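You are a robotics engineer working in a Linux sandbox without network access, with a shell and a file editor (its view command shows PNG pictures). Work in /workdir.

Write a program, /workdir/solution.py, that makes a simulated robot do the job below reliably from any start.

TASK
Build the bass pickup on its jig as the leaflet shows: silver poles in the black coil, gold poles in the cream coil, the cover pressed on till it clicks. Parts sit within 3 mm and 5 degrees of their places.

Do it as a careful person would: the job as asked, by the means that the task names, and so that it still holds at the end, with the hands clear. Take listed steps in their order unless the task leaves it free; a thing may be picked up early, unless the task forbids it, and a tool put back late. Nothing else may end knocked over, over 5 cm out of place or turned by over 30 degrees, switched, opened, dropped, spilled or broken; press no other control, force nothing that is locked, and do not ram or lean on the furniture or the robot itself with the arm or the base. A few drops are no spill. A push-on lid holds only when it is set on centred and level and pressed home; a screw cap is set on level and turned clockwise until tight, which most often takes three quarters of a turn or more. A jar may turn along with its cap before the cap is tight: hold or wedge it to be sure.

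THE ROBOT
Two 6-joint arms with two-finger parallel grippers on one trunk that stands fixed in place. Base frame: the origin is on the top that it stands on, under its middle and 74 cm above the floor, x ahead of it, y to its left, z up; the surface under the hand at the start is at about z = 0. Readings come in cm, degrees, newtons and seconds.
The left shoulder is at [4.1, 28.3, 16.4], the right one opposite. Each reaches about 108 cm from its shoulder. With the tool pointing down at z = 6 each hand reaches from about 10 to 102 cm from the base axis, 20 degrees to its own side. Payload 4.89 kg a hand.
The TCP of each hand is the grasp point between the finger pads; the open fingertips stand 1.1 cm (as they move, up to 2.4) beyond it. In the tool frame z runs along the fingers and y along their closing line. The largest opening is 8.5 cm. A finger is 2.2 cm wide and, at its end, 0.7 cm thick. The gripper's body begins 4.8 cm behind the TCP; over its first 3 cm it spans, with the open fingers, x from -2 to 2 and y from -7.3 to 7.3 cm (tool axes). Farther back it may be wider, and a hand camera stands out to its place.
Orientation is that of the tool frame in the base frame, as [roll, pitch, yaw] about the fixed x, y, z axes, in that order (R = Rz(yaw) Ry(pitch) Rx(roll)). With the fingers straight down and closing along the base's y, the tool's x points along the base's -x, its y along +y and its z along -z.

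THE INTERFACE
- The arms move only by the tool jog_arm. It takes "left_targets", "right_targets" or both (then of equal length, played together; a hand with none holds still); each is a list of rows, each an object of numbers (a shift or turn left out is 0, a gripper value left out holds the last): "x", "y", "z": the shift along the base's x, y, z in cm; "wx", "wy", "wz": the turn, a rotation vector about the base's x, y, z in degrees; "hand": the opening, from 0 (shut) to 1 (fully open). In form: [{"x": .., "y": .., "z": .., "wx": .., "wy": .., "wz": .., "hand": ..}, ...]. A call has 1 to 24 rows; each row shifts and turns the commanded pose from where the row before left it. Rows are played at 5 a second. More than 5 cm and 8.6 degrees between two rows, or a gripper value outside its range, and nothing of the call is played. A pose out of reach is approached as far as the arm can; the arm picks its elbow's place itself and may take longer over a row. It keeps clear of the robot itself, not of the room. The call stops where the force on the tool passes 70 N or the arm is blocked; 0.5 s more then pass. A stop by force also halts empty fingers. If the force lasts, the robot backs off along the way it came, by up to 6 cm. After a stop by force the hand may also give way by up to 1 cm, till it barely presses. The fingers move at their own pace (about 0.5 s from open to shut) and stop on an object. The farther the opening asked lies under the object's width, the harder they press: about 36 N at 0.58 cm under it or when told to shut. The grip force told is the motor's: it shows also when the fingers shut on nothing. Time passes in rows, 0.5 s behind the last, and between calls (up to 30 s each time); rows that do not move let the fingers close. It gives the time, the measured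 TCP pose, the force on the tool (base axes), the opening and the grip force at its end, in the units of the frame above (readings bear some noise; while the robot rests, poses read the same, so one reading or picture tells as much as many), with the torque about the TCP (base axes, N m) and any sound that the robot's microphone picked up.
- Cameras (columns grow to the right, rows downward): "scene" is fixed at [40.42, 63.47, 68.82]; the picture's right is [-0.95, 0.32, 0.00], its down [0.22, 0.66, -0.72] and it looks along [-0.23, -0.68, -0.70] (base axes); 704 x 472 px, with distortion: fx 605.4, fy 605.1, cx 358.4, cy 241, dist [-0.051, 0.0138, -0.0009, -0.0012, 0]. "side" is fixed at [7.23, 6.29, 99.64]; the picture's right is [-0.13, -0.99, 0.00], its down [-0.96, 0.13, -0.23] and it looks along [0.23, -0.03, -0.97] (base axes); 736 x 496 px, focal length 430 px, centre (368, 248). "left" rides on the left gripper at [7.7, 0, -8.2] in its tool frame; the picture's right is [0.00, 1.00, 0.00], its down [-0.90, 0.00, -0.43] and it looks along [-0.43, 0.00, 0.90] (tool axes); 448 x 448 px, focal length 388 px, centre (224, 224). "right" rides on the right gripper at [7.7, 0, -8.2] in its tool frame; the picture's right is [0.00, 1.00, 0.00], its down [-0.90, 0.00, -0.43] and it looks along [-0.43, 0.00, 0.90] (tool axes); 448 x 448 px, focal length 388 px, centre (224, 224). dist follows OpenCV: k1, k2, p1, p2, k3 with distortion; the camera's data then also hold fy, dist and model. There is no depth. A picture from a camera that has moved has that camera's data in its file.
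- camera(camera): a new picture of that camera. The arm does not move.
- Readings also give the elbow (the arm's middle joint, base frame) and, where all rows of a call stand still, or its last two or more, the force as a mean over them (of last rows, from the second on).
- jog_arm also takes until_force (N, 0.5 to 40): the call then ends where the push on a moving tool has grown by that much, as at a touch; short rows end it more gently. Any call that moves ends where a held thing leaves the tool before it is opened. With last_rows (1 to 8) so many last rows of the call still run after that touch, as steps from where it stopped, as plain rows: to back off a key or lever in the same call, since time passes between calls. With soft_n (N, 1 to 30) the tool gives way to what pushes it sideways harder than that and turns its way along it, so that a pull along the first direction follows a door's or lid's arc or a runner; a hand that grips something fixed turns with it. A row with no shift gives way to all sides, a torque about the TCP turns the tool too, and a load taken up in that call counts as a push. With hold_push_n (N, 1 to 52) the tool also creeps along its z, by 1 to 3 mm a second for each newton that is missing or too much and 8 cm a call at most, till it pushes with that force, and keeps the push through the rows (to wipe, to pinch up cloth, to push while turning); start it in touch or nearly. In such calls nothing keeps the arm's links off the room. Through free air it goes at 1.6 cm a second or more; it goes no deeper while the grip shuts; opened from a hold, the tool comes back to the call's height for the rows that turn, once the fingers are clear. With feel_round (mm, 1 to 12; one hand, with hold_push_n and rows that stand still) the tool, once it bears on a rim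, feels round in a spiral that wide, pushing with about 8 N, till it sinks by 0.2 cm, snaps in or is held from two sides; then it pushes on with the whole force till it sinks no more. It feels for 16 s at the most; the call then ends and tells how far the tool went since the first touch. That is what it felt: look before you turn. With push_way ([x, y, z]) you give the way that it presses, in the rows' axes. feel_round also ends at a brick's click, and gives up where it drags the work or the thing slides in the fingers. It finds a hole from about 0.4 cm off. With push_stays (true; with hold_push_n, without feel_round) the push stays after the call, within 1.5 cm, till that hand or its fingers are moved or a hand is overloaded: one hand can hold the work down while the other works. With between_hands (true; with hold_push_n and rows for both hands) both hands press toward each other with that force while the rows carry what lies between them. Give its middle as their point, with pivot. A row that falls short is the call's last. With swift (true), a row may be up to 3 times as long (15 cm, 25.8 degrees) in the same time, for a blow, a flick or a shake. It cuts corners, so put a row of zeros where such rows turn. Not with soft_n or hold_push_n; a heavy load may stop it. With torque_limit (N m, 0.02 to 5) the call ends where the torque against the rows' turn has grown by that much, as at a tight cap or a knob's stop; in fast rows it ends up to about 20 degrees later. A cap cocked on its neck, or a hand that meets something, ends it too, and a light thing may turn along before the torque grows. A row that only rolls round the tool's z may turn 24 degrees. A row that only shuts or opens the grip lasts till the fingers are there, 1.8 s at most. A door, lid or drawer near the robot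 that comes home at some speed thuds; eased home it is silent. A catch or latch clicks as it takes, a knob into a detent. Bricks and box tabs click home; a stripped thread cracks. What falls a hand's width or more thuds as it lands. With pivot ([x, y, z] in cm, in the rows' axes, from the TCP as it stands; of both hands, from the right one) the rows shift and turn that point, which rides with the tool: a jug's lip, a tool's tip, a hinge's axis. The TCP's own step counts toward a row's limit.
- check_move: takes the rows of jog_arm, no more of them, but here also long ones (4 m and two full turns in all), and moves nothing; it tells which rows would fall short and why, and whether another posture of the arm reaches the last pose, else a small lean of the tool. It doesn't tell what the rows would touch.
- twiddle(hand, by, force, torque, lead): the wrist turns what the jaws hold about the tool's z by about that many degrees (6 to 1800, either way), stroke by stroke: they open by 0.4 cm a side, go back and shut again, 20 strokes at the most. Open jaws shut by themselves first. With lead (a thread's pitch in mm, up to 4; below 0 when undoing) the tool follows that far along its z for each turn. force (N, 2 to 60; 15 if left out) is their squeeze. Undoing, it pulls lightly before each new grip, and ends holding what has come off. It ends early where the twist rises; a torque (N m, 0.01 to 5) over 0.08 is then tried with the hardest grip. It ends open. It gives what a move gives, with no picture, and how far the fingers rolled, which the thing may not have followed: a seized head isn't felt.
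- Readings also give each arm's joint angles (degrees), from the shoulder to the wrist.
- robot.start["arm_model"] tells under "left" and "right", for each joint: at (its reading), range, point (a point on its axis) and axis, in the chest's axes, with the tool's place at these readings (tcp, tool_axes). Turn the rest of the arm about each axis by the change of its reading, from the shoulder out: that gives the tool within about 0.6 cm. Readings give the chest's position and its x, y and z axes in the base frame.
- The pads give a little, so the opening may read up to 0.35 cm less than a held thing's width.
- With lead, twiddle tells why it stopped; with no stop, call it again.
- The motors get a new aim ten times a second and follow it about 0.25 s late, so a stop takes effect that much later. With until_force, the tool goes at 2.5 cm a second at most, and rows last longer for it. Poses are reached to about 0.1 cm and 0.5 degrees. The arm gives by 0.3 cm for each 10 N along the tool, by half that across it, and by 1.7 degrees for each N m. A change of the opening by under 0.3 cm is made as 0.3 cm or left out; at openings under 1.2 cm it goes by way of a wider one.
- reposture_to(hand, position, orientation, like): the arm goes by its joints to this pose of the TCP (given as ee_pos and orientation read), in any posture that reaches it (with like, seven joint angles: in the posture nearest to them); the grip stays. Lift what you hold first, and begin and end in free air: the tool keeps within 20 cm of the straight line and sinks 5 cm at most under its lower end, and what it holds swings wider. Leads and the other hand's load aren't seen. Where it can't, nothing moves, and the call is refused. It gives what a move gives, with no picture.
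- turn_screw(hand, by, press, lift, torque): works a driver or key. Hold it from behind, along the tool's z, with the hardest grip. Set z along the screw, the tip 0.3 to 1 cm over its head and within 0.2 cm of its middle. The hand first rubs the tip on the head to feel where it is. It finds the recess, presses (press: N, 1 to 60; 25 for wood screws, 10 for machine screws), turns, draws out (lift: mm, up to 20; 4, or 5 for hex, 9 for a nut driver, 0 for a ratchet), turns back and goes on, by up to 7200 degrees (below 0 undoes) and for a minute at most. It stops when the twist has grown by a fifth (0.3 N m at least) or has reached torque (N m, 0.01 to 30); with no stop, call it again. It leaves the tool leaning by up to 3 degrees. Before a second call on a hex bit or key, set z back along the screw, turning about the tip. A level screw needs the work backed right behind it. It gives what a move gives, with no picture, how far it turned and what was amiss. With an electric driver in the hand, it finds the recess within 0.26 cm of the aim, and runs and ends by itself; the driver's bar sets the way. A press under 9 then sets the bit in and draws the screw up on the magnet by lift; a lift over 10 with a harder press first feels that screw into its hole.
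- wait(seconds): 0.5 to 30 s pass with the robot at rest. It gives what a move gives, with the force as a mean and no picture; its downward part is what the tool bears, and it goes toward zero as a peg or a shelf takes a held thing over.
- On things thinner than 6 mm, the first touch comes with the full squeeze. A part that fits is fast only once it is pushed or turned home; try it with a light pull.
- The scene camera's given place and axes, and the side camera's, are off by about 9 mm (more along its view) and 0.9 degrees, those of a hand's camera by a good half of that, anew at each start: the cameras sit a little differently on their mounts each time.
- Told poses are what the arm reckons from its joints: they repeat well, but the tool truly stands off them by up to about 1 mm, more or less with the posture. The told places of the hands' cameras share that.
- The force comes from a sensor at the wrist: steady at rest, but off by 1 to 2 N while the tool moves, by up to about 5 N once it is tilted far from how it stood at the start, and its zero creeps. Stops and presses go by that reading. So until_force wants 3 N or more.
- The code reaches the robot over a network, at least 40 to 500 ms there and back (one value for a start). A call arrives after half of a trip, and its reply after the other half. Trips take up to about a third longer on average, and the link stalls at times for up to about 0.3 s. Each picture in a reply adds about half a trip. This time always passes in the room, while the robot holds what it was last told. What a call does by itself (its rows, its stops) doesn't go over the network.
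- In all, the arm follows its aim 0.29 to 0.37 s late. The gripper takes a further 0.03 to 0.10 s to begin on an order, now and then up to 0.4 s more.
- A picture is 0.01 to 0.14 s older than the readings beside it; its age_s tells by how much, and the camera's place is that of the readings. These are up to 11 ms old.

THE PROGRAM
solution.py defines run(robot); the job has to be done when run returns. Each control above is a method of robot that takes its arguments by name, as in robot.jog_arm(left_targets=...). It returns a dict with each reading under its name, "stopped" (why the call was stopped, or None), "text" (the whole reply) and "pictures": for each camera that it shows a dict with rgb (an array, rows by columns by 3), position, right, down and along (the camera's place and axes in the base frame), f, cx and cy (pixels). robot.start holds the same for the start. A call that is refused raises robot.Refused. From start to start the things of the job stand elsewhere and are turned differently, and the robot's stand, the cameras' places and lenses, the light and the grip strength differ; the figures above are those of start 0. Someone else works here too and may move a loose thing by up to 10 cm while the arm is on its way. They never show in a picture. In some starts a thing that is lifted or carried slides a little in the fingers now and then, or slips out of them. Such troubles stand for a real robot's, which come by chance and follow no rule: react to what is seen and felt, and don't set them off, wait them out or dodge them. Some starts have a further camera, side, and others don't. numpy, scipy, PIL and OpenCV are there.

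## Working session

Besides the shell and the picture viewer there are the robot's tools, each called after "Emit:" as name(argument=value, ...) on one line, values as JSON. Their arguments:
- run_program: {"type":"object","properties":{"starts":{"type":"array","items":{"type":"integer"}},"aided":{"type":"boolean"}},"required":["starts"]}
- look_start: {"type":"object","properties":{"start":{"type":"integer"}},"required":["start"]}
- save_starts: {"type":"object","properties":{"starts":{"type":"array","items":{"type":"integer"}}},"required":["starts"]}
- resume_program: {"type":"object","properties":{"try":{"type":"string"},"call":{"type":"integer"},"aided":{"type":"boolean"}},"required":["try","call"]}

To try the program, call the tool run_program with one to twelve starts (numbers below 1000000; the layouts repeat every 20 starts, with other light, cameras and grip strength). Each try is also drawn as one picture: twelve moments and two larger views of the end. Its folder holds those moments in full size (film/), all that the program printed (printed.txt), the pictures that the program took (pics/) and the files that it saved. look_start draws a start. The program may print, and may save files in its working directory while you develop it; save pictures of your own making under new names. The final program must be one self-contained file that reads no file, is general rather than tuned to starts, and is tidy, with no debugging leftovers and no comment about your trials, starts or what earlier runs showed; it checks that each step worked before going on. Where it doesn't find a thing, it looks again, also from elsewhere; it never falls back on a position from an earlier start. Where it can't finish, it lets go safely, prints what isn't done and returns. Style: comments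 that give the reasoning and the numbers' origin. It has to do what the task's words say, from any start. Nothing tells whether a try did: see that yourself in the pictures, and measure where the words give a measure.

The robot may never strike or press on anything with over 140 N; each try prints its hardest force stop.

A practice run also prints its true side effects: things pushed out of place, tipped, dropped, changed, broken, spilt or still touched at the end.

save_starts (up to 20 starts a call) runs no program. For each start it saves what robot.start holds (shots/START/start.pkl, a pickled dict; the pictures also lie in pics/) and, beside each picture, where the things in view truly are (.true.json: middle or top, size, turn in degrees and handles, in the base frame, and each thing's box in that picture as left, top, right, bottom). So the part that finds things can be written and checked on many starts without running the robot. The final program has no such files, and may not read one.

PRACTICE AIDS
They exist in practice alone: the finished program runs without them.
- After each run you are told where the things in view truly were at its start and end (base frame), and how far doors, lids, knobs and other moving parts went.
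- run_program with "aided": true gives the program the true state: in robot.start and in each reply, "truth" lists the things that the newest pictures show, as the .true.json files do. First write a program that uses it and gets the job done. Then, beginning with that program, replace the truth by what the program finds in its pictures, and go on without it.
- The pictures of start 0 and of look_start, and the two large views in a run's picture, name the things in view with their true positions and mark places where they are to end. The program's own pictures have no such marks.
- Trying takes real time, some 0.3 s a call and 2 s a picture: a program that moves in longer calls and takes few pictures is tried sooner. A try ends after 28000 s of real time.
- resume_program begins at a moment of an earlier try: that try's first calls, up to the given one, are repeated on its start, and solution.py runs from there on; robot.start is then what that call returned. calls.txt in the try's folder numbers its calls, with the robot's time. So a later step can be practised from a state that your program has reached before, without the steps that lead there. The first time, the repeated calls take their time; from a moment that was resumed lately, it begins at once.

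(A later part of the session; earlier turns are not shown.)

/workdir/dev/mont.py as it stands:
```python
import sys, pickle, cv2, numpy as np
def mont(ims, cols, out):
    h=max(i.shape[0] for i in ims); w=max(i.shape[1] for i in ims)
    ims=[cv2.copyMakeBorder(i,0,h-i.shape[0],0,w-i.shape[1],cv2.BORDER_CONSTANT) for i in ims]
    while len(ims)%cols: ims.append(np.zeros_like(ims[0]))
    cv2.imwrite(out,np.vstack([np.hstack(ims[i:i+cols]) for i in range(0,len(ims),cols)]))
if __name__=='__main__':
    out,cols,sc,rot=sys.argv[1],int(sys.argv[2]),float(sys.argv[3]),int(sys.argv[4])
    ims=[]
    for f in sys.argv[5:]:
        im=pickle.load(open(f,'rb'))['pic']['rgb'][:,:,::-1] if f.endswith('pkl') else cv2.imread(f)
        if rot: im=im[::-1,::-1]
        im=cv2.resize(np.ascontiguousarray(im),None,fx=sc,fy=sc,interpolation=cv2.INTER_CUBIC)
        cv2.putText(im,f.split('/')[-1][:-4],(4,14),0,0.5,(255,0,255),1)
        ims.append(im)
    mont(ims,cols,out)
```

```bash
cd /workdir/runs/013_start0; sed -n 50,175p moves.txt | cut -c1-230
```

```text
#30 t186.0 l 2 {} at [24.8   2.98  5.23] yaw -90 tw -43/-43 off [ 0.02 -0.04 -0.05] [-0.   0.1  0.1] gap 1.2 F [-0.1  0.   0.3] None []
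#30 t187.2 l 1 {} at [24.8   2.98  5.23] yaw -90 tw -43/-43 off [ 0.02 -0.04 -0.05] [-0.   0.1  0.1] gap 1.8 F [-0.2  0.  -0.2] None []
#30 t189.3 l 6 {} at [24.75  3.03  9.8 ] yaw -90 tw -43/-43 off [-0.01  0.01  0.02] [-0.   0.1  0.1] gap 1.8 F [-0.8  0.4 -0.6] None []
#30 t190.8 l 1 {} at [24.75  3.03  9.78] yaw -90 tw -43/-43 off [-0.01  0.01 -0.  ] [-0.   0.1  0.1] gap 8.52 F [-0.7  0.9 -0.7] None []
#31 t194.9 l 13 {} at [24.35  2.9  11.63] yaw -0 tw 47/47 off [ 0.02 -0.03  0.02] [ 0.1 -0.1 -0.1] gap 8.52 F [-0.6  0.3 -0.9] None []
#32 t202.1 l 19 {} at [ 8.72 14.86  8.6 ] yaw -131 tw -76/-76 off [0.   0.03 0.02] [-0.1 -0.2 -0. ] gap 3.48 F [0.3 0.5 0. ] None []
#33 t203.7 l 2 {} at [ 8.65 14.85  5.11] yaw -131 tw -76/-76 off [-0.04  0.02  0.03] [-0.1 -0.1  0.1] gap 3.48 F [ 0.4  0.6 -0.2] None []
#33 t207.4 l 14 {'until_force': 5} at [ 8.65 14.82  2.57] yaw -131 tw -76/-76 off [-0.04 -0.01 -0.01] [-0.1 -0.2  0.1] gap 3.48 F [-0.3  0.3  0.1] None []
#34 t209.0 l 1 {} at [ 8.66 14.82  2.58] yaw -131 tw -76/-76 off [-0.03 -0.01 -0.  ] [-0.1 -0.1  0.1] gap 2.28 F [-0.7  0.4  0.4] None []
#34 SLIP [ 8.69 14.85  8.57] 0.0 stopped in row 6 (left hand): the held thing left the tool; the commanded pose is now the measured one None
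#34 t212.6 l 1 {} at [ 8.67 14.86  8.58] yaw -131 tw -76/-76 off [-0.02  0.01  0.01] [-0. -0. -0.] gap 8.52 F [-0.3  1.1 -0.6] None []
#34 t217.3 l 18 {} at [ 7.63 15.27 19.57] yaw -20 tw 30/29 off [0.01 0.02 0.  ] [ 0.1  0.2 -0.1] gap 8.52 F [-0.6  0.5 -1. ] None []
#35 t221.3 l 13 {} at [ 9.13 15.96 19.57] yaw -110 tw -48/-48 off [0.03 0.02 0.  ] [-0.3 -0.1 -0. ] gap 8.52 F [-0.8  1.  -0.6] None []
#36 t224.6 l 9 {} at [ 9.84 15.06 19.53] yaw -170 tw -106/-107 off [ 0.    0.01 -0.04] [-0.1 -0.2 -0.1] gap 8.52 F [-1.4  1.  -0.5] None []
#37 t229.5 l 9 {} at [ 8.63 14.87  8.59] yaw -131 tw -76/-76 off [-0.02  0.01  0.01] [-0.1 -0.   0.1] gap 3.57 F [0.  0.7 0.3] None []
#38 t231.2 l 2 {} at [ 8.69 14.9   5.08] yaw -131 tw -76/-76 off [0.01 0.02 0.  ] [-0.1 -0.   0.2] gap 3.57 F [-0.8  0.5 -0.5] None []
#38 t234.8 l 14 {'until_force': 5} at [ 8.69 14.89  2.63] yaw -131 tw -76/-76 off [0.01 0.01 0.05] [-0.1 -0.   0.2] gap 3.57 F [-0.5  0.4  0.5] None []
#39 t236.4 l 1 {} at [ 8.69 14.89  2.65] yaw -131 tw -76/-76 off [0.01 0.01 0.07] [-0.1 -0.   0.2] gap 2.31 F [-0.8  0.9  2.2] None []
#39 t238.6 l 6 {} at [ 8.66 14.9   8.62] yaw -131 tw -76/-76 off [-0.02  0.02  0.04] [-0.1 -0.   0.2] gap 2.28 F [-0.9  0.9 -2.1] None []
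#39 t242.1 l 12 {} at [23.59  2.95  7.3 ] yaw -90 tw -43/-43 off [-0.01  0.02  0.04] [-0.1  0.2 -0.2] gap 2.28 F [-0.8  0.5 -0.4] None []
#40 t243.9 l 2 {} at [23.59  3.    6.82] yaw -90 tw -43/-43 off [0.   0.01 0.01] [-0.3  0.1 -0.3] gap 2.28 F [-0.6  0.5 -1. ] None []
#40 t246.2 l 9 {'until_force': 5} at [23.61  2.96  5.84] yaw -90 tw -43/-43 off [ 0.02 -0.03  0.48] [-0.2 -0.  -0.3] gap 2.28 F [-0.2  0.6  0.5] stopped in row 8 (left hand): the force on the tool changed by as much as was asked; 
#40 t247.5 l 2 {} at [23.62  2.95  5.84] yaw -90 tw -43/-43 off [ 0.03 -0.04  0.3 ] [-0.2  0.1 -0.3] gap 2.28 F [-1.6  2.1  8.3] None []
#40 t248.8 l 2 {} at [23.56  2.99  5.91] yaw -90 tw -43/-43 off [-0.03 -0.    0.02] [-0.3  0.1 -0.3] gap 2.28 F [-0.4  0.4 -0.5] None []
#40 t250.1 l 1 {} at [23.57  2.98  5.91] yaw -90 tw -43/-42 off [-0.02 -0.01  0.02] [ 0.2 -0.1 -0.3] gap 2.79 F [-0.3  0.8 -0.8] None []
#40 t252.2 l 6 {} at [23.54  3.   10.38] yaw -90 tw -43/-42 off [-0.05  0.02 -0.01] [ 0.2 -0.1 -0.3] gap 2.79 F [ 0.2  0.3 -1. ] None []
#40 t253.7 l 1 {} at [23.54  3.   10.37] yaw -90 tw -43/-42 off [-0.05  0.02 -0.02] [ 0.2 -0.1 -0.3] gap 8.52 F [ 0.   0.3 -0.8] None []
#41 t258.0 l 14 {} at [23.11  2.98 12.22] yaw -0 tw 48/48 off [-0. -0. -0.] [ 0.1  0.2 -0.1] gap 8.52 F [-0.3  0.4 -0.9] None []
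#42 t263.2 l 14 {} at [47.97 43.04 33.94] yaw 20 tw -0/-0 off [-0.02  0.02 -0.06] [-0.2  0.  -0.2] gap 8.52 F [-0.2  0.3  0. ] None []
#42 t266.5 r 11 {} at [ 36.96 -15.47   9.3 ] yaw -36 tw -57/57 off [ 0.   -0.04 -0.03] [ 0. -0. -0.] gap 3.51 F [ 0.6 -0.8  1.1] None []
#43 t268.1 r 2 {} at [ 36.9  -15.43   5.85] yaw -36 tw -57/57 off [-0.06 -0.03  0.02] [ 0.  -0.   0.1] gap 3.51 F [ 0.4 -0.1  1.2] None []
#43 t271.8 r 14 {'until_force': 5} at [ 36.97 -15.45   3.37] yaw -36 tw -57/57 off [ 0.01 -0.05  0.04] [ 0.  -0.   0.1] gap 3.51 F [-0.1 -0.9  1.3] None []
#44 t273.4 r 1 {} at [ 36.97 -15.45   3.38] yaw -36 tw -57/57 off [ 0.01 -0.05  0.05] [ 0.  -0.   0.1] gap 2.28 F [ 0.1 -0.2  1.2] None []
#44 t275.5 r 6 {} at [ 36.94 -15.45   9.34] yaw -36 tw -57/57 off [-0.02 -0.05  0.01] [ 0. -0. -0.] gap 2.28 F [ 0.4  0.1 -0.4] None []
#44 t280.7 r 20 {} at [26.01  2.93  8.64] yaw 89 tw 39/-39 off [ 0.04 -0.05  0.04] [-0.1 -0.  -0.4] gap 2.28 F [ 0.  -0.2  0.6] None []
#45 t282.6 r 2 {} at [25.98  3.04  8.13] yaw 90 tw 40/-40 off [ 0.04 -0.02 -0.01] [-0.  -0.  -0.2] gap 2.28 F [ 0.1 -0.5  0.9] None []
#45 t285.3 r 10 {'until_force': 5} at [25.97  3.03  6.88] yaw 90 tw 40/-40 off [ 0.03 -0.03  0.44] [-0.  -0.  -0.2] gap 2.28 F [ 0.2 -0.1  1.9] stopped in row 10 (right hand): the force on the tool changed by as much as was asked;
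#45 t286.6 r 2 {} at [25.99  3.04  6.86] yaw 90 tw 40/-40 off [ 0.05 -0.02  0.28] [ 0.1  0.2 -0.1] gap 2.28 F [-0.1 -1.9  8.7] None []
#45 t287.9 r 2 {} at [25.98  3.04  6.88] yaw 90 tw 40/-40 off [ 0.04 -0.02 -0.03] [-0.  -0.  -0.1] gap 2.28 F [ 0.4 -0.4  2.1] None []
#45 t289.2 r 1 {} at [25.98  3.04  6.88] yaw 90 tw 40/-40 off [ 0.04 -0.02 -0.03] [-0.  -0.  -0.2] gap 2.79 F [ 0.5 -0.6  1. ] None []
#45 t291.3 r 6 {} at [25.96  3.01 11.41] yaw 90 tw 40/-40 off [ 0.03 -0.06  0.  ] [-0.  -0.  -0.2] gap 2.79 F [-0.2  0.1 -0.6] None []
#45 t292.8 r 1 {} at [25.96  3.01 11.41] yaw 90 tw 40/-40 off [ 0.03 -0.06  0.  ] [-0.  -0.  -0.2] gap 8.49 F [ 0.   0.  -0.5] None []
#46 t297.0 r 14 {} at [25.51  3.02 12.17] yaw -0 tw -51/51 off [ 0.03  0.   -0.03] [-0. -0. -0.] gap 8.49 F [ 0.7 -0.5 -0.6] None []
#47 t301.5 r 5 {} at [37.26 -2.25  9.91] yaw 30 tw -6/6 off [ 0.01 -0.01 -0.  ] [-0. -0. -0.] gap 2.16 F [-0.2 -0.6  0.8] None []
#48 t303.1 r 2 {} at [37.23 -2.23  6.44] yaw 30 tw -7/7 off [ 0.03 -0.02  0.03] [-0.  -0.  -0.1] gap 2.16 F [ 0.8 -0.6  1.5] None []
#48 t306.8 r 14 {'until_force': 5} at [37.24 -2.22  3.87] yaw 30 tw -7/7 off [ 0.04 -0.01 -0.04] [-0.  -0.  -0.1] gap 2.16 F [ 0.4 -0.1  1.1] None []
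#49 t308.4 r 1 {} at [37.24 -2.22  3.88] yaw 30 tw -7/7 off [ 0.04 -0.01 -0.03] [-0.  -0.  -0.1] gap 0.96 F [ 0.4 -0.1  1.3] None []
#49 t310.5 r 6 {} at [37.18 -2.26  9.87] yaw 30 tw -7/7 off [-0.02 -0.05 -0.04] [-0.  -0.  -0.1] gap 0.96 F [ 0.5 -0.2 -0.3] None []
#49 t313.8 r 11 {} at [23.52  0.09  9.1 ] yaw 89 tw 39/-39 off [-0.03 -0.04  0.02] [-0.  -0.  -0.3] gap 0.93 F [ 0.1 -0.4  1.3] None []
#50 t315.8 r 2 {} at [23.48  0.21  8.64] yaw 90 tw 39/-39 off [-0.01  0.01  0.02] [-0.   0.  -0.1] gap 0.93 F [ 0.3 -0.8  1. ] None []
#50 t318.8 r 12 {'until_force': 5} at [23.54  0.16  6.9 ] yaw 90 tw 40/-39 off [ 0.05 -0.04  0.45] [ 0.1  0.  -0.1] gap 0.93 F [0.9 0.2 2. ] stopped in row 12 (right hand): the force on the tool changed by as much as was asked; th
#50 t320.1 r 2 {} at [23.55  0.17  6.9 ] yaw 90 tw 40/-40 off [ 0.06 -0.03  0.3 ] [ 0.1  0.  -0.1] gap 0.93 F [ 0.2 -1.4  9.2] None []
#50 t321.4 r 2 {} at [23.55  0.17  6.9 ] yaw 90 tw 40/-39 off [ 0.06 -0.03 -0.05] [ 0.1  0.  -0.1] gap 0.96 F [0.4 0.  1.4] None []
#50 t322.7 r 1 {} at [23.55  0.17  6.9 ] yaw 90 tw 40/-39 off [ 0.06 -0.03 -0.05] [ 0.1  0.  -0.1] gap 1.47 F [0.8 0.  1.5] None []
#50 t324.8 r 6 {} at [23.48  0.17 11.45] yaw 90 tw 39/-39 off [ 0.   -0.03  0.  ] [ 0.1  0.  -0.1] gap 1.47 F [ 0.2 -0.1  0.1] None []
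#50 t326.5 r 1 {} at [23.48  0.18 11.44] yaw 90 tw 39/-39 off [ 0.   -0.02 -0.01] [ 0.1  0.  -0.1] gap 8.52 F [ 0.3 -0.2  0.4] None []
#51 t331.2 r 11 {} at [ 17.08 -20.84   9.69] yaw 30 tw 1/-1 off [ 0.01 -0.05 -0.03] [-0.2 -0.1 -0.1] gap 2.13 F [-0.3 -0.7  0.9] None []
#52 t332.8 r 2 {} at [ 16.4  -21.19   6.3 ] yaw 30 tw 1/-1 off [-0.02 -0.05 -0.  ] [-0.2 -0.1 -0.1] gap 2.13 F [ 0.4 -0.2  1.8] None []
#52 t336.5 r 14 {'until_force': 5} at [ 16.01 -21.41   3.86] yaw 30 tw 1/-1 off [ 0.04 -0.01  0.01] [-0.2 -0.1 -0.1] gap 2.13 F [ 0.7 -0.7  1.9] None []
#53 t338.3 r 1 {} at [ 16.01 -21.41   3.87] yaw 30 tw 1/-1 off [ 0.04 -0.01  0.02] [-0.2 -0.1 -0.1] gap 0.96 F [ 0.6 -0.6  1.6] None []
#53 t340.4 r 6 {} at [ 15.96 -21.41   9.85] yaw 30 tw 1/-1 off [-0.01 -0.01 -0.01] [-0.2 -0.1 -0.1] gap 0.96 F [ 0.7 -0.6  0.4] None []
#53 t344.5 r 15 {} at [23.6   2.64  9.09] yaw 90 tw 34/-33 off [0.08 0.   0.04] [ 0.2  0.2 -0.3] gap 0.96 F [ 0.1 -0.5  1.5] None []
#54 t346.8 r 4 {} at [23.62  3.25  8.69] yaw 90 tw 30/-26 off [ 0.05  0.   -0.  ] [ 0.  -0.1 -0. ] gap 0.96 F [-0.4  0.   2.7] None []
#55 t348.6 r 2 {} at [23.58  3.31  9.93] yaw 90 tw 29/-23 off [ 0.04 -0.06  0.04] [ 0.1  0.  -0.1] gap 0.96 F [-0.5  0.2  2.7] None []
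#56 t350.5 r 2 {} at [23.52  3.23  9.54] yaw 90 tw 29/-24 off [ 0.05 -0.01 -0.04] [-0.1  0.1 -0.1] gap 0.96 F [-0.3  0.1  2.2] None []
#56 t351.8 r 2 {} at [23.5   3.24  9.15] yaw 90 tw 29/-24 off [0.03 0.   0.02] [-0.1  0.1 -0.1] gap 0.96 F [-0.8 -0.3  3. ] None []
#56 t354.3 r 14 {'until_force': 5} at [23.49  3.24  7.92] yaw 90 tw 29/-24 off [0.02 0.   1.28] [-0.1  0.1 -0.1] gap 0.96 F [-0.2  0.6  4.3] stopped in row 9 (right hand): the force on the tool changed by as much as was asked; the
#56 t355.6 r 2 {} at [23.51  3.27  7.88] yaw 90 tw 29/-24 off [0.04 0.03 0.26] [-0.4  0.1 -0.1] gap 0.96 F [-0.8 -0.3 11.3] None []
#56 t372.7 r 2 {'hold_push_n': 8, 'feel_round': 3, 'push_way': [0, 0, -1]} at [23.35  3.28  7.54] yaw 91 tw 29/-24 off [-0.12  0.04 -0.08] [-0.1 -0.4  1.2] gap 0.93 F [ 3.6 -1.3 10.9] None []
#56 t374.0 r 2 {} at [23.27  3.26  7.71] yaw 92 tw 30/-25 off [-0.08 -0.02 -0.33] [-0.2  0.2  0.7] gap 0.93 F [-0.3 -0.8  2.4] None []
#56 t375.4 r 7 {'until_force': 5} at [23.27  3.29  7.6 ] yaw 92 tw 30/-25 off [0.   0.03 0.96] [ 0.  -0.  -0.1] gap 0.93 F [0.4 0.4 3.8] stopped in row 4 (right hand): the force on the tool changed by as much as was asked; the com
#56 t376.7 r 2 {} at [23.29  3.33  7.57] yaw 92 tw 30/-25 off [0.02 0.07 0.27] [-0.3 -0.  -0. ] gap 0.93 F [ 0.  -0.2 10.5] None []
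#56 t378.0 r 2 {} at [23.28  3.28  7.6 ] yaw 92 tw 30/-25 off [ 0.01  0.02 -0.02] [ 0.  -0.  -0.1] gap 0.93 F [0.2 0.3 3.4] None []
#56 t379.3 r 1 {} at [23.28  3.28  7.61] yaw 92 tw 30/-25 off [ 0.01  0.02 -0.01] [ 0.4 -0.2 -0.1] gap 1.53 F [-0.5 -0.3  2.5] None []
#56 t381.4 r 6 {} at [23.14  5.91 11.29] yaw 92 tw 29/-24 off [-0.03  0.01  0.02] [ 0.4 -0.2 -0.1] gap 1.53 F [ 0.5 -0.6  2.2] None []
#56 t382.9 r 1 {} at [23.14  5.9  11.28] yaw 92 tw 29/-24 off [-0.03  0.    0.01] [ 0.4 -0.2 -0.1] gap 8.52 F [ 0.1 -0.5  2.2] None []
#57 t385.8 r 7 {} at [23.52  1.95  8.67] yaw 90 tw 39/-38 off [-0.01  0.   -0.03] [0.3 0.2 0.2] gap 0.0 F [ 0.9 -0.4  0.4] None []
#57 t388.0 r 13 {'until_force': 5} at [23.53  1.96  7.76] yaw 90 tw 39/-38 off [0.   0.01 1.36] [0.3 0.2 0.2] gap 0.0 F [ 0.  -0.1  2.4] stopped in row 8 (right hand): the force on the tool changed by as much as was asked; the com
#57 t389.3 r 2 {} at [23.55  1.96  7.73] yaw 90 tw 39/-39 off [0.02 0.01 0.27] [0.4 0.2 0.2] gap 0.0 F [-0.2 -1.4  8.2] None []
#57 t390.8 r 3 {} at [23.53  1.96 12.44] yaw 90 tw 39/-38 off [ 0.    0.01 -0.02] [0.3 0.2 0.2] gap 0.0 F [ 0.8 -0.7  0.3] None []
#57 t397.5 r 15 {} at [ 48.   -43.01  34.  ] yaw -20 tw 0/-0 off [0.01 0.01 0.  ] [-0.  -0.1  0.2] gap 0.0 F [0. 0. 0.] None []
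#57 t402.0 l 17 {} at [16.33  2.9   9.85] yaw -60 tw -4/-4 off [-0.08  0.02 -0.06] [-0.2  0.5 -0. ] gap 2.19 F [-0.6  0.1 -0.4] None []
#58 t403.7 l 2 {} at [16.37  2.89  6.35] yaw -60 tw -4/-4 off [-0.01  0.02 -0.06] [-0.   0.2 -0. ] gap 2.19 F [-0.6  0.4 -0.5] None []
#58 t407.4 l 14 {'until_force': 5} at [16.35  2.91  3.88] yaw -60 tw -4/-4 off [-0.03  0.04 -0.03] [-0.   0.2 -0. ] gap 2.19 F [ 0.  -0.3  0. ] None []
#59 t409.0 l 1 {} at [16.35  2.91  3.9 ] yaw -60 tw -4/-4 off [-0.03  0.04 -0.01] [-0.   0.2 -0. ] gap 0.96 F [ 0.2 -0.3  0.5] None []
#59 t411.1 l 6 {} at [16.36  2.88  9.88] yaw -60 tw -4/-4 off [-0.02  0.01 -0.03] [-0.   0.2 -0. ] gap 0.96 F [ 0.1 -0.2 -1.2] None []
#59 t413.8 l 8 {} at [23.51  1.83  9.17] yaw -90 tw -41/-42 off [-0.02 -0.14  0.11] [-0.3  0.1 -0. ] gap 0.96 F [-1.5 -2.   3.4] None []
#60 t415.6 l 2 {} at [23.54  1.9   8.81] yaw -90 tw -42/-42 off [ 0.   -0.13  0.2 ] [-0.1  0.2 -0.1] gap 0.96 F [-1.6 -2.6  4.2] None []
#60 t417.2 l 12 {'until_force': 5} at [23.58  1.92  8.42] yaw -90 tw -42/-42 off [ 0.04 -0.11  1.99] [-0.2  0.1 -0.2] gap 0.93 F [-1.1 -1.   0.8] stopped in row 4 (left hand): the force on the tool changed by as much as was asked;
#60 t418.5 l 2 {} at [23.56  1.95  8.4 ] yaw -90 tw -42/-42 off [ 0.02 -0.08  0.28] [-0.4 -0.1 -0.1] gap 0.93 F [-0.1 -2.9  5.7] None []
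#60 t419.8 l 10 {'until_force': 5} at [23.58  1.95  8.35] yaw -90 tw -42/-42 off [ 0.04 -0.08  1.92] [-0.2  0.1 -0.1] gap 0.93 F [-0.9 -0.9  0. ] stopped in row 3 (left hand): the force on the tool changed by as much as was asked;
#60 t421.1 l 2 {} at [23.55  1.96  8.32] yaw -90 tw -41/-42 off [ 0.01 -0.07  0.27] [-0.2 -0.1 -0.1] gap 0.93 F [0.7 0.1 6.5] None []
#60 t422.4 l 10 {'until_force': 5} at [23.55  1.95  8.32] yaw -90 tw -42/-42 off [ 0.01 -0.08  1.89] [-0.1  0.1 -0.1] gap 0.93 F [-0.4  0.4  1.2] stopped in row 3 (left hand): the force on the tool changed by as much as was asked;
#60 t423.7 l 2 {} at [23.53  1.95  8.31] yaw -90 tw -41/-42 off [-0.01 -0.08  0.29] [-0.2 -0.1 -0.1] gap 0.93 F [0.5 0.4 6.4] None []
#60 t425.0 l 9 {'until_force': 5} at [23.55  1.96  8.31] yaw -90 tw -42/-42 off [ 0.01 -0.07  1.88] [-0.1  0.1 -0.1] gap 0.93 F [-0.4 -0.5  1.1] stopped in row 3 (left hand): the force on the tool changed by as much as was asked; 
#60 t426.3 l 2 {} at [23.53  1.96  8.3 ] yaw -90 tw -41/-42 off [-0.01 -0.07  0.29] [-0.2 -0.1 -0.1] gap 0.93 F [0.9 0.3 7.2] None []
#60 t427.6 l 9 {'until_force': 5} at [23.55  1.96  8.31] yaw -90 tw -42/-42 off [ 0.01 -0.07  1.88] [-0.2  0.1 -0.1] gap 0.93 F [-0.4 -0.1  0.8] stopped in row 3 (left hand): the force on the tool changed by as much as was asked; 
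#60 t428.9 l 2 {} at [23.54  1.98  8.3 ] yaw -90 tw -41/-42 off [ 0.   -0.05  0.29] [-0.2 -0.1 -0.1] gap 0.93 F [1.  0.4 7.4] None []
#60 t446.0 l 2 {'hold_push_n': 8, 'feel_round': 3, 'push_way': [0, 0, -1]} at [23.64  1.97  7.84] yaw -91 tw -42/-42 off [ 0.1  -0.06 -0.17] [ 0.1  0.3 -0.8] gap 0.93 F [-1.9  2.8  5.7] None []
#60 t447.3 l 2 {} at [23.65  1.95  8.01] yaw -90 tw -42/-42 off [ 0.01 -0.02 -0.33] [-0.1 -0.1  0.7] gap 0.93 F [-0.3  0.3 -0.7] None []
#60 t448.9 l 9 {'until_force': 5} at [23.69  1.95  7.84] yaw -90 tw -42/-42 off [0.04 0.   1.41] [ 0. -0.  0.] gap 0.93 F [-0.7  0.2  0.5] stopped in row 4 (left hand): the force on the tool changed by as much as was asked; the co
#60 t450.2 l 2 {} at [23.71  1.94  7.82] yaw -90 tw -42/-42 off [ 0.06 -0.01  0.28] [ 0. -0.  0.] gap 0.93 F [-1.1  1.5  7.3] None []
#60 t451.9 l 4 {} at [23.59  1.97  9.02] yaw -90 tw -42/-42 off [ 0.05 -0.06 -0.04] [-0.   0.3 -0.1] gap 0.93 F [-0.3 -0.2 -1.1] None []
#61 t454.1 l 4 {} at [23.65  1.07  9.11] yaw -90 tw -34/-32 off [0.03 0.   0.03] [ 0.2 -0.1 -0. ] gap 0.93 F [-0.8  0.3 -1.7] None []
#62 t456.1 l 3 {} at [23.7   0.73 10.53] yaw -90 tw -31/-26 off [ 0.   -0.04 -0.01] [ 0.2  0.  -0.1] gap 0.93 F [-0.6  0.1 -2.3] None []
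#63 t458.0 l 2 {} at [23.68  0.8  10.43] yaw -90 tw -31/-27 off [ 0.   -0.06 -0.02] [ 0.1 -0.1  0. ] gap 0.93 F [-0.4  0.2 -2.2] None []
#63 t461.9 l 15 {'until_force': 5} at [23.72  0.78  7.91] yaw -90 tw -31/-27 off [ 0.04 -0.08  0.11] [ 0.2 -0.1  0. ] gap 0.93 F [-1.2  0.4  1.8] None []
#63 t463.2 l 2 {} at [23.72  0.78  7.93] yaw -90 tw -31/-27 off [ 0.04 -0.08 -0.03] [ 0.2 -0.1  0. ] gap 0.93 F [-1.4  0.1 -1. ] None []
#63 t464.7 l 1 {} at [23.72  0.78  7.92] yaw -90 tw -31/-27 off [ 0.04 -0.08 -0.04] [ 0.1 -0.1  0. ] gap 1.53 F [-1.1 -0.2 -1.8] None []
#63 t466.8 l 6 {} at [23.66 -1.67 11.67] yaw -90 tw -30/-26 off [ 0.03 -0.04 -0.04] [ 0.1 -0.1 -0.1] gap 1.53 F [-1.2  0.7 -1.9] None []
#63 t468.5 l 1 {} at [23.67 -1.67 11.66] yaw -90 tw -30/-26 off [ 0.04 -0.04 -0.05] [ 0.2 -0.1 -0.1] gap 8.52 F [-1.1  0.8 -1.9] None []
#64 t471.2 l 6 {} at [23.66  1.91  8.72] yaw -90 tw -41/-42 off [ 0.03 -0.02  0.01] [ 0.1 -0.2  0.1] gap 0.0 F [-0.6 -0.8 -0.5] None []
#64 t473.4 l 13 {'until_force': 5} at [23.65  1.9   7.8 ] yaw -90 tw -41/-41 off [ 0.02 -0.03  1.39] [ 0.2 -0.2  0.1] gap 0.0 F [-0.2  0.   0.8] stopped in row 8 (left hand): the force on the tool changed by as much as was asked; 
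#64 t474.7 l 2 {} at [23.66  1.9   7.79] yaw -90 tw -41/-41 off [ 0.03 -0.03  0.29] [ 0.2 -0.2  0.1] gap 0.0 F [-1.4  1.7  8. ] None []
#64 t476.2 l 3 {} at [23.62  1.94 12.49] yaw -90 tw -41/-41 off [-0.01  0.01 -0.01] [ 0.2 -0.2  0.1] gap 0.0 F [-0.3  0.5 -0.7] None []
#64 t483.4 l 14 {} at [19.65  6.87  9.94] yaw 0 tw 48/48 off [ 0.03 -0.03  0.03] [0.2 0.  0.1] gap 2.19 F [-0.6 -0.3 -0.3] None []
#65 t485.1 l 2 {} at [19.61  6.87  6.44] yaw 0 tw 48/48 off [ 0.02 -0.04  0.03] [0.2 0.  0.1] gap 2.19 F [-0.5  0.6 -0.9] None []
#65 t488.8 l 14 {'until_force': 5} at [19.62  6.86  3.91] yaw 0 tw 48/48 off [ 0.03 -0.05  0.  ] [0.2 0.  0.1] gap 2.19 F [ 0.  -0.4 -0.2] None []
#66 t490.4 l 1 {} at [19.62  6.86  3.92] yaw 0 tw 48/48 off [ 0.03 -0.05  0.01] [0.2 0.  0.1] gap 0.93 F [-0.1 -0.7 -0.2] None []
#66 t492.5 l 6 {} at [19.57  6.92  9.96] yaw 0 tw 48/48 off [-0.02  0.01  0.05] [0.2 0.  0.1] gap 0.93 F [-0.3  0.  -0.8] None []
#66 t496.8 l 16 {} at [23.71  1.8   9.27] yaw -90 tw -41/-41 off [ 0.08 -0.12  0.17] [-0.  -0.   0.2] gap 0.93 F [-0.6 -1.4  3.1] None []
#67 t498.6 l 2 {} at [23.74  1.74  9.02] yaw -90 tw -42/-42 off [ 0.11 -0.21  0.36] [-0.5 -0.2  0.1] gap 0.93 F [ 0.6 -3.4  7.3] None []
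#67 t500.1 l 13 {'until_force': 5} at [23.77  1.77  8.9 ] yaw -90 tw -42/-42 off [ 0.14 -0.18  2.45] [-0.7 -0.4  0.1] gap 0.93 F [ 1.1 -2.   0.9] stopped in row 4 (left hand): the force on the tool changed by as much as was asked;
#67 t501.4 l 2 {} at [23.74  1.82  8.86] yaw -90 tw -42/-42 off [ 0.11 -0.13  0.26] [-0.5 -0.5  0. ] gap 0.93 F [ 3.2 -4.2  6.7] None []
#67 t502.9 l 12 {'until_force': 5} at [23.8   1.8   8.67] yaw -90 tw -42/-42 off [ 0.17 -0.15  2.22] [-0.6 -0.6  0. ] gap 0.93 F [ 2.  -0.7  1.9] stopped in row 4 (left hand): the force on the tool changed by as much as was asked;
#67 t504.2 l 2 {} at [23.77  1.81  8.66] yaw -90 tw -42/-42 off [ 0.14 -0.14  0.29] [-0.4 -0.7  0. ] gap 0.93 F [ 2.6 -3.4  6. ] None []
```

```bash
cd /workdir/runs/013_start0; ls pics | wc -l; ls pics | sed -n 100,140p; cat /workdir/dev/show.py; cat /workdir/dev/t8.py; cat /workdir/dev/tr.py
```

```text
148
197_right.png
200_right.json
200_right.png
206_right.json
206_right.png
214_right.json
214_right.png
218_right.json
218_right.png
221_right.json
221_right.png
224_right.json
224_right.png
230_right.json
230_right.png
238_right.json
238_right.png
242_right.json
242_right.png
245_right.json
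245_right.png
250_right.json
250_right.png
252_right.json
252_right.png
255_right.json
255_right.png
269_right.json
269_right.png
280_left.json
280_left.png
283_left.json
283_left.png
288_left.json
288_left.png
307_left.json
307_left.png
309_left.json
309_left.png
311_left.json
311_left.png
# usage: show.py run out cols scale idx[:x,y,half] ...   draws the last fit of each shape
import sys, pickle, numpy as np, cv2
sys.path.insert(0,'/workdir/dev')
import sol
from sol import *
from mont import mont
sol.POLE_ENDS=sol.POLE_FACE
def views_of(run):
    S=pickle.load(open(f'/workdir/runs/{run}/shots.pkl','rb'))
    for s in S:
        l=Lens(s['pic'],s['tool'])
        if isinstance(s['lens'],dict): vars(l).update(s['lens'])
        else: l.error,l.balance=s['lens']
        s['view']=View(s['pic'],l,s['tool'],s['gap'])
    return S
def overlay(s, fits, sc=1.0, crop=None, draw=True):
    v=s['view']; im=np.ascontiguousarray(s['pic']['rgb'][:,:,::-1])
    off=np.zeros(2); size=int(448*sc)
    if crop is not None:
        off=np.array(crop[:2])-crop[2]; sc=size/(2*crop[2])
    M=np.array([[sc,0,-off[0]*sc],[0,sc,-off[1]*sc]])
    im=cv2.warpAffine(im,M,(size,size),flags=cv2.INTER_CUBIC)
    im=(255*(im/255.)**0.75).astype(np.uint8)
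    for f in fits if draw else []:
        pts,n,o,found=find_edges(v,getattr(sol,f['shape']),f['T'],f['solids'],2)
        if not len(pts): continue
        for p,ok in zip((v.project(carry(f['T'],pts))-off)*sc,found&(abs(o)<1)):
            cv2.circle(im,tuple(np.round(p*16).astype(int).tolist()),18,(255,255,0) if ok else (255,0,255),-1,cv2.LINE_AA,4)
    return np.ascontiguousarray(im[::-1,::-1])
if __name__=='__main__':
    run,out,cols,sc=sys.argv[1],sys.argv[2],int(sys.argv[3]),float(sys.argv[4])
    S=views_of(run); ims=[]
    for a in sys.argv[5:]:
        draw=not a.endswith('n'); a=a.rstrip('n')
        i,*c=a.split(':'); s=S[int(i)]
        fits=list({f['shape']:f for f in s['fits']}.values())
        crop=None
        if c and ',' in c[0]: crop=[float(x) for x in c[0].split(',')]
        elif c:
            f=s['fits'][int(c[1]) if len(c)>1 else 0]
            crop=[*s['view'].project(carry(f['T'],[0,0,.6])),float(c[0])]
        im=overlay(s,fits,sc,crop,draw)
        cv2.putText(im,i+' '+' '.join('%s %.2f'%(f['shape'][:3],f['q']) for f in fits),(4,14),0,0.5,(255,255,255),1)
        ims.append(im)
    mont(ims,cols,out)
# in-hand fits: snug against slid, on true and on falsified guesses
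from t4 import *
import collections
def jobs(run):
    S=views_of(run); L=open(f'/workdir/runs/{run}/notes.txt').read().split('\n'); out=[]
    for a,b in zip(L,L[1:]):
        if ' gap ' in a and ' held ' in b:
            j=int(b.split()[0][1:]); f=S[j]['fits'][0]; sh=getattr(sol,f['shape']); v=S[j]['view']
            if sh is POLE: continue
            if sh is POLE_FACE and np.random.rand()<.5: continue
            for drop,pitch in (0,0),(.25,0),(.5,0),(.4,8):
                class H: pass
                h=H(); h.tool=v.tool; h.thing=Thing('x',POLE if sh is POLE_FACE else sh,None)
                tip=v.tool@pose(z=1.6)   # about the pads
                g=raised(tip@pose(pitch=pitch)@inv(tip)@f['guess'],drop); h.held=inv(v.tool)@g
                try: see_held(h,v); e=step_of(inv(f['guess'])@h.thing.pose)
                except Setback: e=np.full(6,np.nan)
                out.append((f['shape'],drop,pitch,e,run,j))
    return out
if __name__=='__main__':
    runs=sorted(os.path.basename(p) for p in glob.glob('/workdir/runs/'+sys.argv[1]))
    D=collections.defaultdict(list)
    with mp.Pool(2) as P:
        for o in P.imap(jobs,runs):
            for sh,d,p,e,run,j in o:
                D[sh,d,p].append(np.r_[e[:3],np.degrees(e[3:])])
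                if d==0 and not(abs(e[:3]).max()<.13 and abs(e[3:]).max()<.03): print(run,j,sh,D[sh,d,p][-1])
    for k,v in sorted(D.items()):
        v=np.array(v); print(k,len(v),'nan',np.isnan(v[:,0]).sum(),'bad',((abs(v[:,0])>.15)|(abs(v[:,2])>.2)|(abs(v[:,4])>3)).sum(),'rms',np.sqrt(np.nanmean(v**2,0)))
# usage: tr.py run name idx...   truth of a thing in the tool frame
import sys; sys.path.insert(0,'/workdir/dev')
from show import *
np.set_printoptions(precision=2, suppress=True, linewidth=200)
S=pickle.load(open(f'/workdir/runs/{sys.argv[1]}/shots.pkl','rb'))
for i in map(int,sys.argv[3:]):
    s=S[i]
    ts=[t for t in s['truth'] or [] if sys.argv[2] in t['name']]
    if not ts: print(i,'none'); continue
    t=min(ts,key=lambda t:np.linalg.norm(np.array(t['centre'])-s['tool'][:3,3]))
    print(i,{k:v for k,v in t.items() if k not in('box','size')},'in tool',carry(inv(s['tool']),t['centre']),'gap',s['gap'])
```

```bash
cd /workdir/runs; for s in 11 13 18 5 1; do echo "=== $s"; grep -nE "SETBACK|slid|no plan|felt|bear|put down" 013_start$s/notes.txt | cut -c1-160 | head -30; done
```

```text
=== 11
137:#68 SETBACK the gold pole slipped out
144:#73 SETBACK the fingers missed the gold pole
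147:#76 no plan gold pole [12.6 -0.7  0.4] [0, 0]
161:#80 no plan gold pole [12.6 -0.7  0.4] [0, 0]
162:#80 no plan gold pole [12.6 -0.7  0.4] [0, 0]
165:#90 no plan silver pole [ 14.5 -40.    0. ] [147, 0]
166:#90 no plan silver pole [ 14.5 -40.    0. ] [147, 0]
167:#90 no plan silver pole [ 14.5 -40.    0. ] [147, 0]
172:#101 SETBACK the silver pole isn't where it was
187:#114 no plan silver pole [  8.9 -36.9   0. ] [149, 0]
190:#115 no plan silver pole [  8.9 -36.9   0. ] [149, 0]
191:#115 no plan silver pole [  8.9 -36.9   0. ] [149, 0]
194:#125 no plan gold pole [ 49.6 -23.2   3.4] [0, 0]
195:#125 no plan gold pole [ 49.6 -23.2   3.4] [0, 0]
196:#125 no plan gold pole [ 49.6 -23.2   3.4] [0, 0]
199:#126 SETBACK the silver pole isn't where it was
211:#139 no plan gold pole [52.2 11.8  2.9] [0, 0]
212:#139 no plan gold pole [52.2 11.8  2.9] [0, 0]
213:#139 no plan gold pole [52.2 11.8  2.9] [0, 0]
216:#140 SETBACK the silver pole isn't where it was
228:#153 no plan gold pole [12.4 -0.9  0.5] [0, 0]
229:#153 no plan gold pole [12.4 -0.9  0.5] [0, 0]
=== 13
85:#52 SETBACK the silver pole slipped out
96:#55 no plan silver pole [26.4  8.2  0.7] [0, 0]
112:#60 no plan silver pole [26.4  8.2  0.7] [0, 0]
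113:#60 no plan silver pole [26.4  8.2  0.7] [0, 0]
=== 18
59:#44 SETBACK the silver pole slipped out
62:#47 no plan silver pole [16.5  8.4  0.2] [0, 0]
81:#54 slid 1.0 [-0.00 0.02 0.23 | -0.0 -3.7 -0.0]
109:#61 SETBACK the silver pole isn't where it was
125:#64 no plan silver pole [16.5  8.4  0.2] [0, 0]
126:#64 no plan silver pole [16.5  8.4  0.2] [0, 0]
141:#80 SETBACK the silver pole isn't where it was
163:#85 slid 0.9 [-0.58 0.04 0.12 | -0.3 0.4 0.1]
217:#100 SETBACK the gold pole isn't where it was
231:#113 no plan gold pole [16.5  1.2  1.1] [0, 0]
232:#113 no plan gold pole [16.5  1.2  1.1] [0, 0]
233:#113 no plan gold pole [16.5  1.2  1.1] [0, 0]
246:#124 SETBACK the silver pole isn't where it was
255:#138 no plan gold pole [ 43.  -20.4   4.9] [2, 0]
256:#138 no plan gold pole [ 43.  -20.4   4.9] [2, 0]
257:#138 no plan gold pole [ 43.  -20.4   4.9] [2, 0]
274:#158 no plan gold pole [ 44.5 -11.3   4.2] [0, 0]
275:#158 no plan gold pole [ 44.5 -11.3   4.2] [0, 0]
276:#158 no plan gold pole [ 44.5 -11.3   4.2] [0, 0]
290:#168 no plan gold pole [ 11.6 -35.7   0. ] [147, 0]
291:#168 no plan gold pole [ 11.6 -35.7   0. ] [147, 0]
292:#168 no plan gold pole [ 11.6 -35.7   0. ] [147, 0]
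297:#179 SETBACK the gold pole isn't where it was
316:#202 no plan gold pole [ 43.3 -15.    4.7] [0, 0]
317:#202 no plan gold pole [ 43.3 -15.    4.7] [0, 0]
318:#202 no plan gold pole [ 43.3 -15.    4.7] [0, 0]
321:#212 no plan gold pole [ 43.2 -20.3   4.8] [2, 0]
=== 5
144:#70 SETBACK the gold pole isn't where it was
156:#75 felt -0.07 [ 0.5 -1.7  7.8] [0.47 0.09 -0.76 | -0.1 -1.0 -0.2]
=== 1
138:#69 slid 0.89 [-0.32 -0.05 0.09 | -0.5 7.0 0.0]
143:#70 slid 0.92 [0.00 0.04 0.43 | -0.0 -6.1 -0.0]
152:#71 felt -0.13 [-1.3 -2.2  8.9] [0.48 -0.08 -1.03 | -0.1 -0.4 -0.7]
156:#72 bear -0.09 [-1.4 -2.1  8.7]
```

```bash
cd /workdir/runs; sed -n 132,165p 013_start11/notes.txt | cut -c1-420; grep -n SLIP 013_start1[138]/moves.txt | cut -c1-200; echo; sed -n 80,115p 013_start13/notes.txt | cut -c1-420
```

```text
#66 ===== gold pole
#66 plan left gold pole [9.9 8.4 0. ] tilt 0 cost -0.65 lean 0 1.2 True
#67 close gold pole gold pole 1.0 [0.05 -0.02 0.00 | 0.0 0.0 -0.0] [1.64 1.41 0.56]
#68 close gold pole gold pole 1.0 [0.04 -0.07 0.00 | 0.0 0.0 0.0] [1.3  0.98 0.24]
#68 gap 0.93 0.95
#68 SETBACK the gold pole slipped out
#71 askew gold pole 0.94 [11.3  6.3  0.5] 87
#71 stock [('gold pole', [11.3, 6.3, 0.5], 87)]
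#71 plan left gold pole [11.3  6.3  0.5] tilt 87 cost -0.63 lean 58 1.2 False
#72 close gold pole gold pole 0.9 [0.02 0.09 -0.02 | 0.9 -0.5 0.0] [1.22 0.92 0.25]
#73 close gold pole silver pole 0.63 [0.17 -0.15 0.05 | -0.7 -6.3 -0.0] [1.3  1.17 0.9 ]
#73 gap 0.0 0.95
#73 SETBACK the fingers missed the gold pole
#76 askew gold pole 0.8 [12.6 -0.7  0.4] 88
#76 stock [('gold pole', [12.6, -0.7, 0.4], 88)]
#76 no plan gold pole [12.6 -0.7  0.4] [0, 0]
#76 plan right gold pole [ 27.8 -31.    0. ] tilt 0 cost -0.71 lean 12 1.2 True
#77 close gold pole gold pole 1.0 [0.02 0.01 0.00 | -0.0 0.0 0.0] [1.2  0.89 0.19]
#78 close gold pole gold pole 0.93 [0.04 -0.01 0.00 | 0.0 0.0 -0.0] [0.69 0.47 0.06]
#78 gap 0.93 0.95
#79 held 0.66 [-0.00 -0.03 -0.00 | -0.1 0.0 -0.0]
#79 jig 0.93 [-0.01 -0.01 0.02 | -0.0 0.0 -0.1]
#79 base 0.89 [0.00 -0.01 0.00 | 0.0 0.0 0.1]
#79 error [0.04 -0.05 2.58 | -0.2 -0.2 -0.4]
#79 set -0.07 let go 0.65 [-1.1 -1.7  9.9]
#80 jig 0.9 [0.03 0.03 0.00 | -0.0 0.0 0.0]
#80 base 0.96 [0.01 -0.02 0.00 | 0.0 0.0 0.3]
#80 seated? gold pole gold pole 0.88 [0.   0.   0.07] [0.00 0.00 0.07 | -0.0 0.0 -0.0]
#80 ===== gold pole
#80 no plan gold pole [12.6 -0.7  0.4] [0, 0]
#80 no plan gold pole [12.6 -0.7  0.4] [0, 0]
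#90 askew gold pole 0.9 [12.4 -0.9  0.7] 90
#90 stock [('cover', [15.7, -7.7, 0.0], 0), ('silver pole', [14.5, -40.0, 0.0], 0), ('gold pole', [12.4, -0.9, 0.7], 90)]
#90 no plan silver pole [ 14.5 -40.    0. ] [147, 0]
013_start11/moves.txt:171:#68 SLIP [9.98 8.37 9.92] 0.0 stopped in row 6 (left hand): the held thing left the tool; the commanded pose is now the measured one None
013_start13/moves.txt:115:#52 SLIP [35.1  -2.97  9.91] 0.0 stopped in row 10 (right hand): the held thing left the tool; the commanded pose is now the measured one None
013_start18/moves.txt:89:#44 SLIP [ 2.209e+01 -1.000e-02  9.950e+00] 0.0 stopped in row 5 (right hand): the held thing left the tool; the commanded pose is now the measured one None

#50 ===== silver pole
#50 plan right silver pole [ 48.1 -16.1   0. ] tilt 0 cost -0.70 lean 0 1.2 True
#51 close silver pole silver pole 0.9 [0.07 0.04 0.00 | -0.0 -0.0 -0.0] [0.99 0.97 0.96]
#52 close silver pole silver pole 0.97 [0.01 0.01 0.00 | -0.0 0.0 -0.0] [0.89 0.85 0.81]
#52 gap 0.92 0.95
#52 SETBACK the silver pole slipped out
#55 askew silver pole 0.92 [43.6 -5.8 -0.1] 7
#55 askew silver pole 0.91 [43.4 -5.8 -0.1] 1
#55 askew silver pole 0.91 [43.4 -5.8 -0.1] 2
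#55 askew silver pole 0.9 [43.4 -5.8 -0.1] 1
#55 askew silver pole 0.9 [43.4 -5.8 -0.1] 1
#55 askew silver pole 0.9 [43.4 -5.8 -0.1] 1
#55 askew silver pole 0.89 [43.4 -5.8 -0.1] 1
#55 askew silver pole 0.89 [43.4 -5.8 -0.1] 1
#55 askew silver pole 0.86 [26.4  8.2  0.7] 89
#55 stock [('silver pole', [39.9, -2.5, 0.0], 0), ('gold pole', [43.3, -5.8, 0.0], 0), ('silver pole', [26.4, 8.2, 0.7], 89)]
#55 no plan silver pole [26.4  8.2  0.7] [0, 0]
#55 plan left silver pole [19.9  1.2  0. ] tilt 0 cost -0.60 lean 0 1.2 True
#56 close silver pole gold pole 1.0 [0.10 0.05 0.00 | 0.0 0.0 0.0] [1.53 1.2  0.28]
#56 plan right silver pole [39.9 -2.5  0. ] tilt 0 cost -0.61 lean 0 1.2 True
#57 close silver pole silver pole 1.0 [-0.01 0.00 -0.00 | 0.0 -0.0 -0.0] [0.87 0.85 0.83]
#58 close silver pole silver pole 0.93 [-0.02 0.02 0.00 | -0.0 0.0 -0.0] [0.81 0.77 0.73]
#58 gap 0.92 0.95
#59 held 1.0 [-0.01 0.00 -0.00 | -0.0 -0.0 0.0]
#59 jig 0.95 [-0.00 -0.00 -0.00 | -0.0 0.0 0.0]
#59 base 0.67 [0.00 0.00 0.00 | 0.0 0.0 0.1]
#59 error [-0.03 0.02 2.64 | -0.1 -0.1 -0.0]
#59 set -0.05 let go 0.42 [ 0.  -1.4  6.6]
#60 jig 0.94 [0.02 0.00 0.00 | 0.0 -0.1 0.0]
#60 base 0.83 [-0.00 0.02 -0.00 | -0.0 0.0 0.1]
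#60 seated? silver pole silver pole 1.0 [0.   0.   0.02] [-0.00 -0.00 0.02 | 0.0 -0.0 0.0]
#60 ===== silver pole
#60 no plan silver pole [26.4  8.2  0.7] [0, 0]
#60 no plan silver pole [26.4  8.2  0.7] [0, 0]
#60 plan left gold pole [22.7 15.6  0. ] tilt 0 cost -0.68 lean 0 1.2 True
#61 close gold pole gold pole 1.0 [0.00 -0.02 0.00 | 0.0 0.0 0.0] [0.97 0.67 0.1 ]
```

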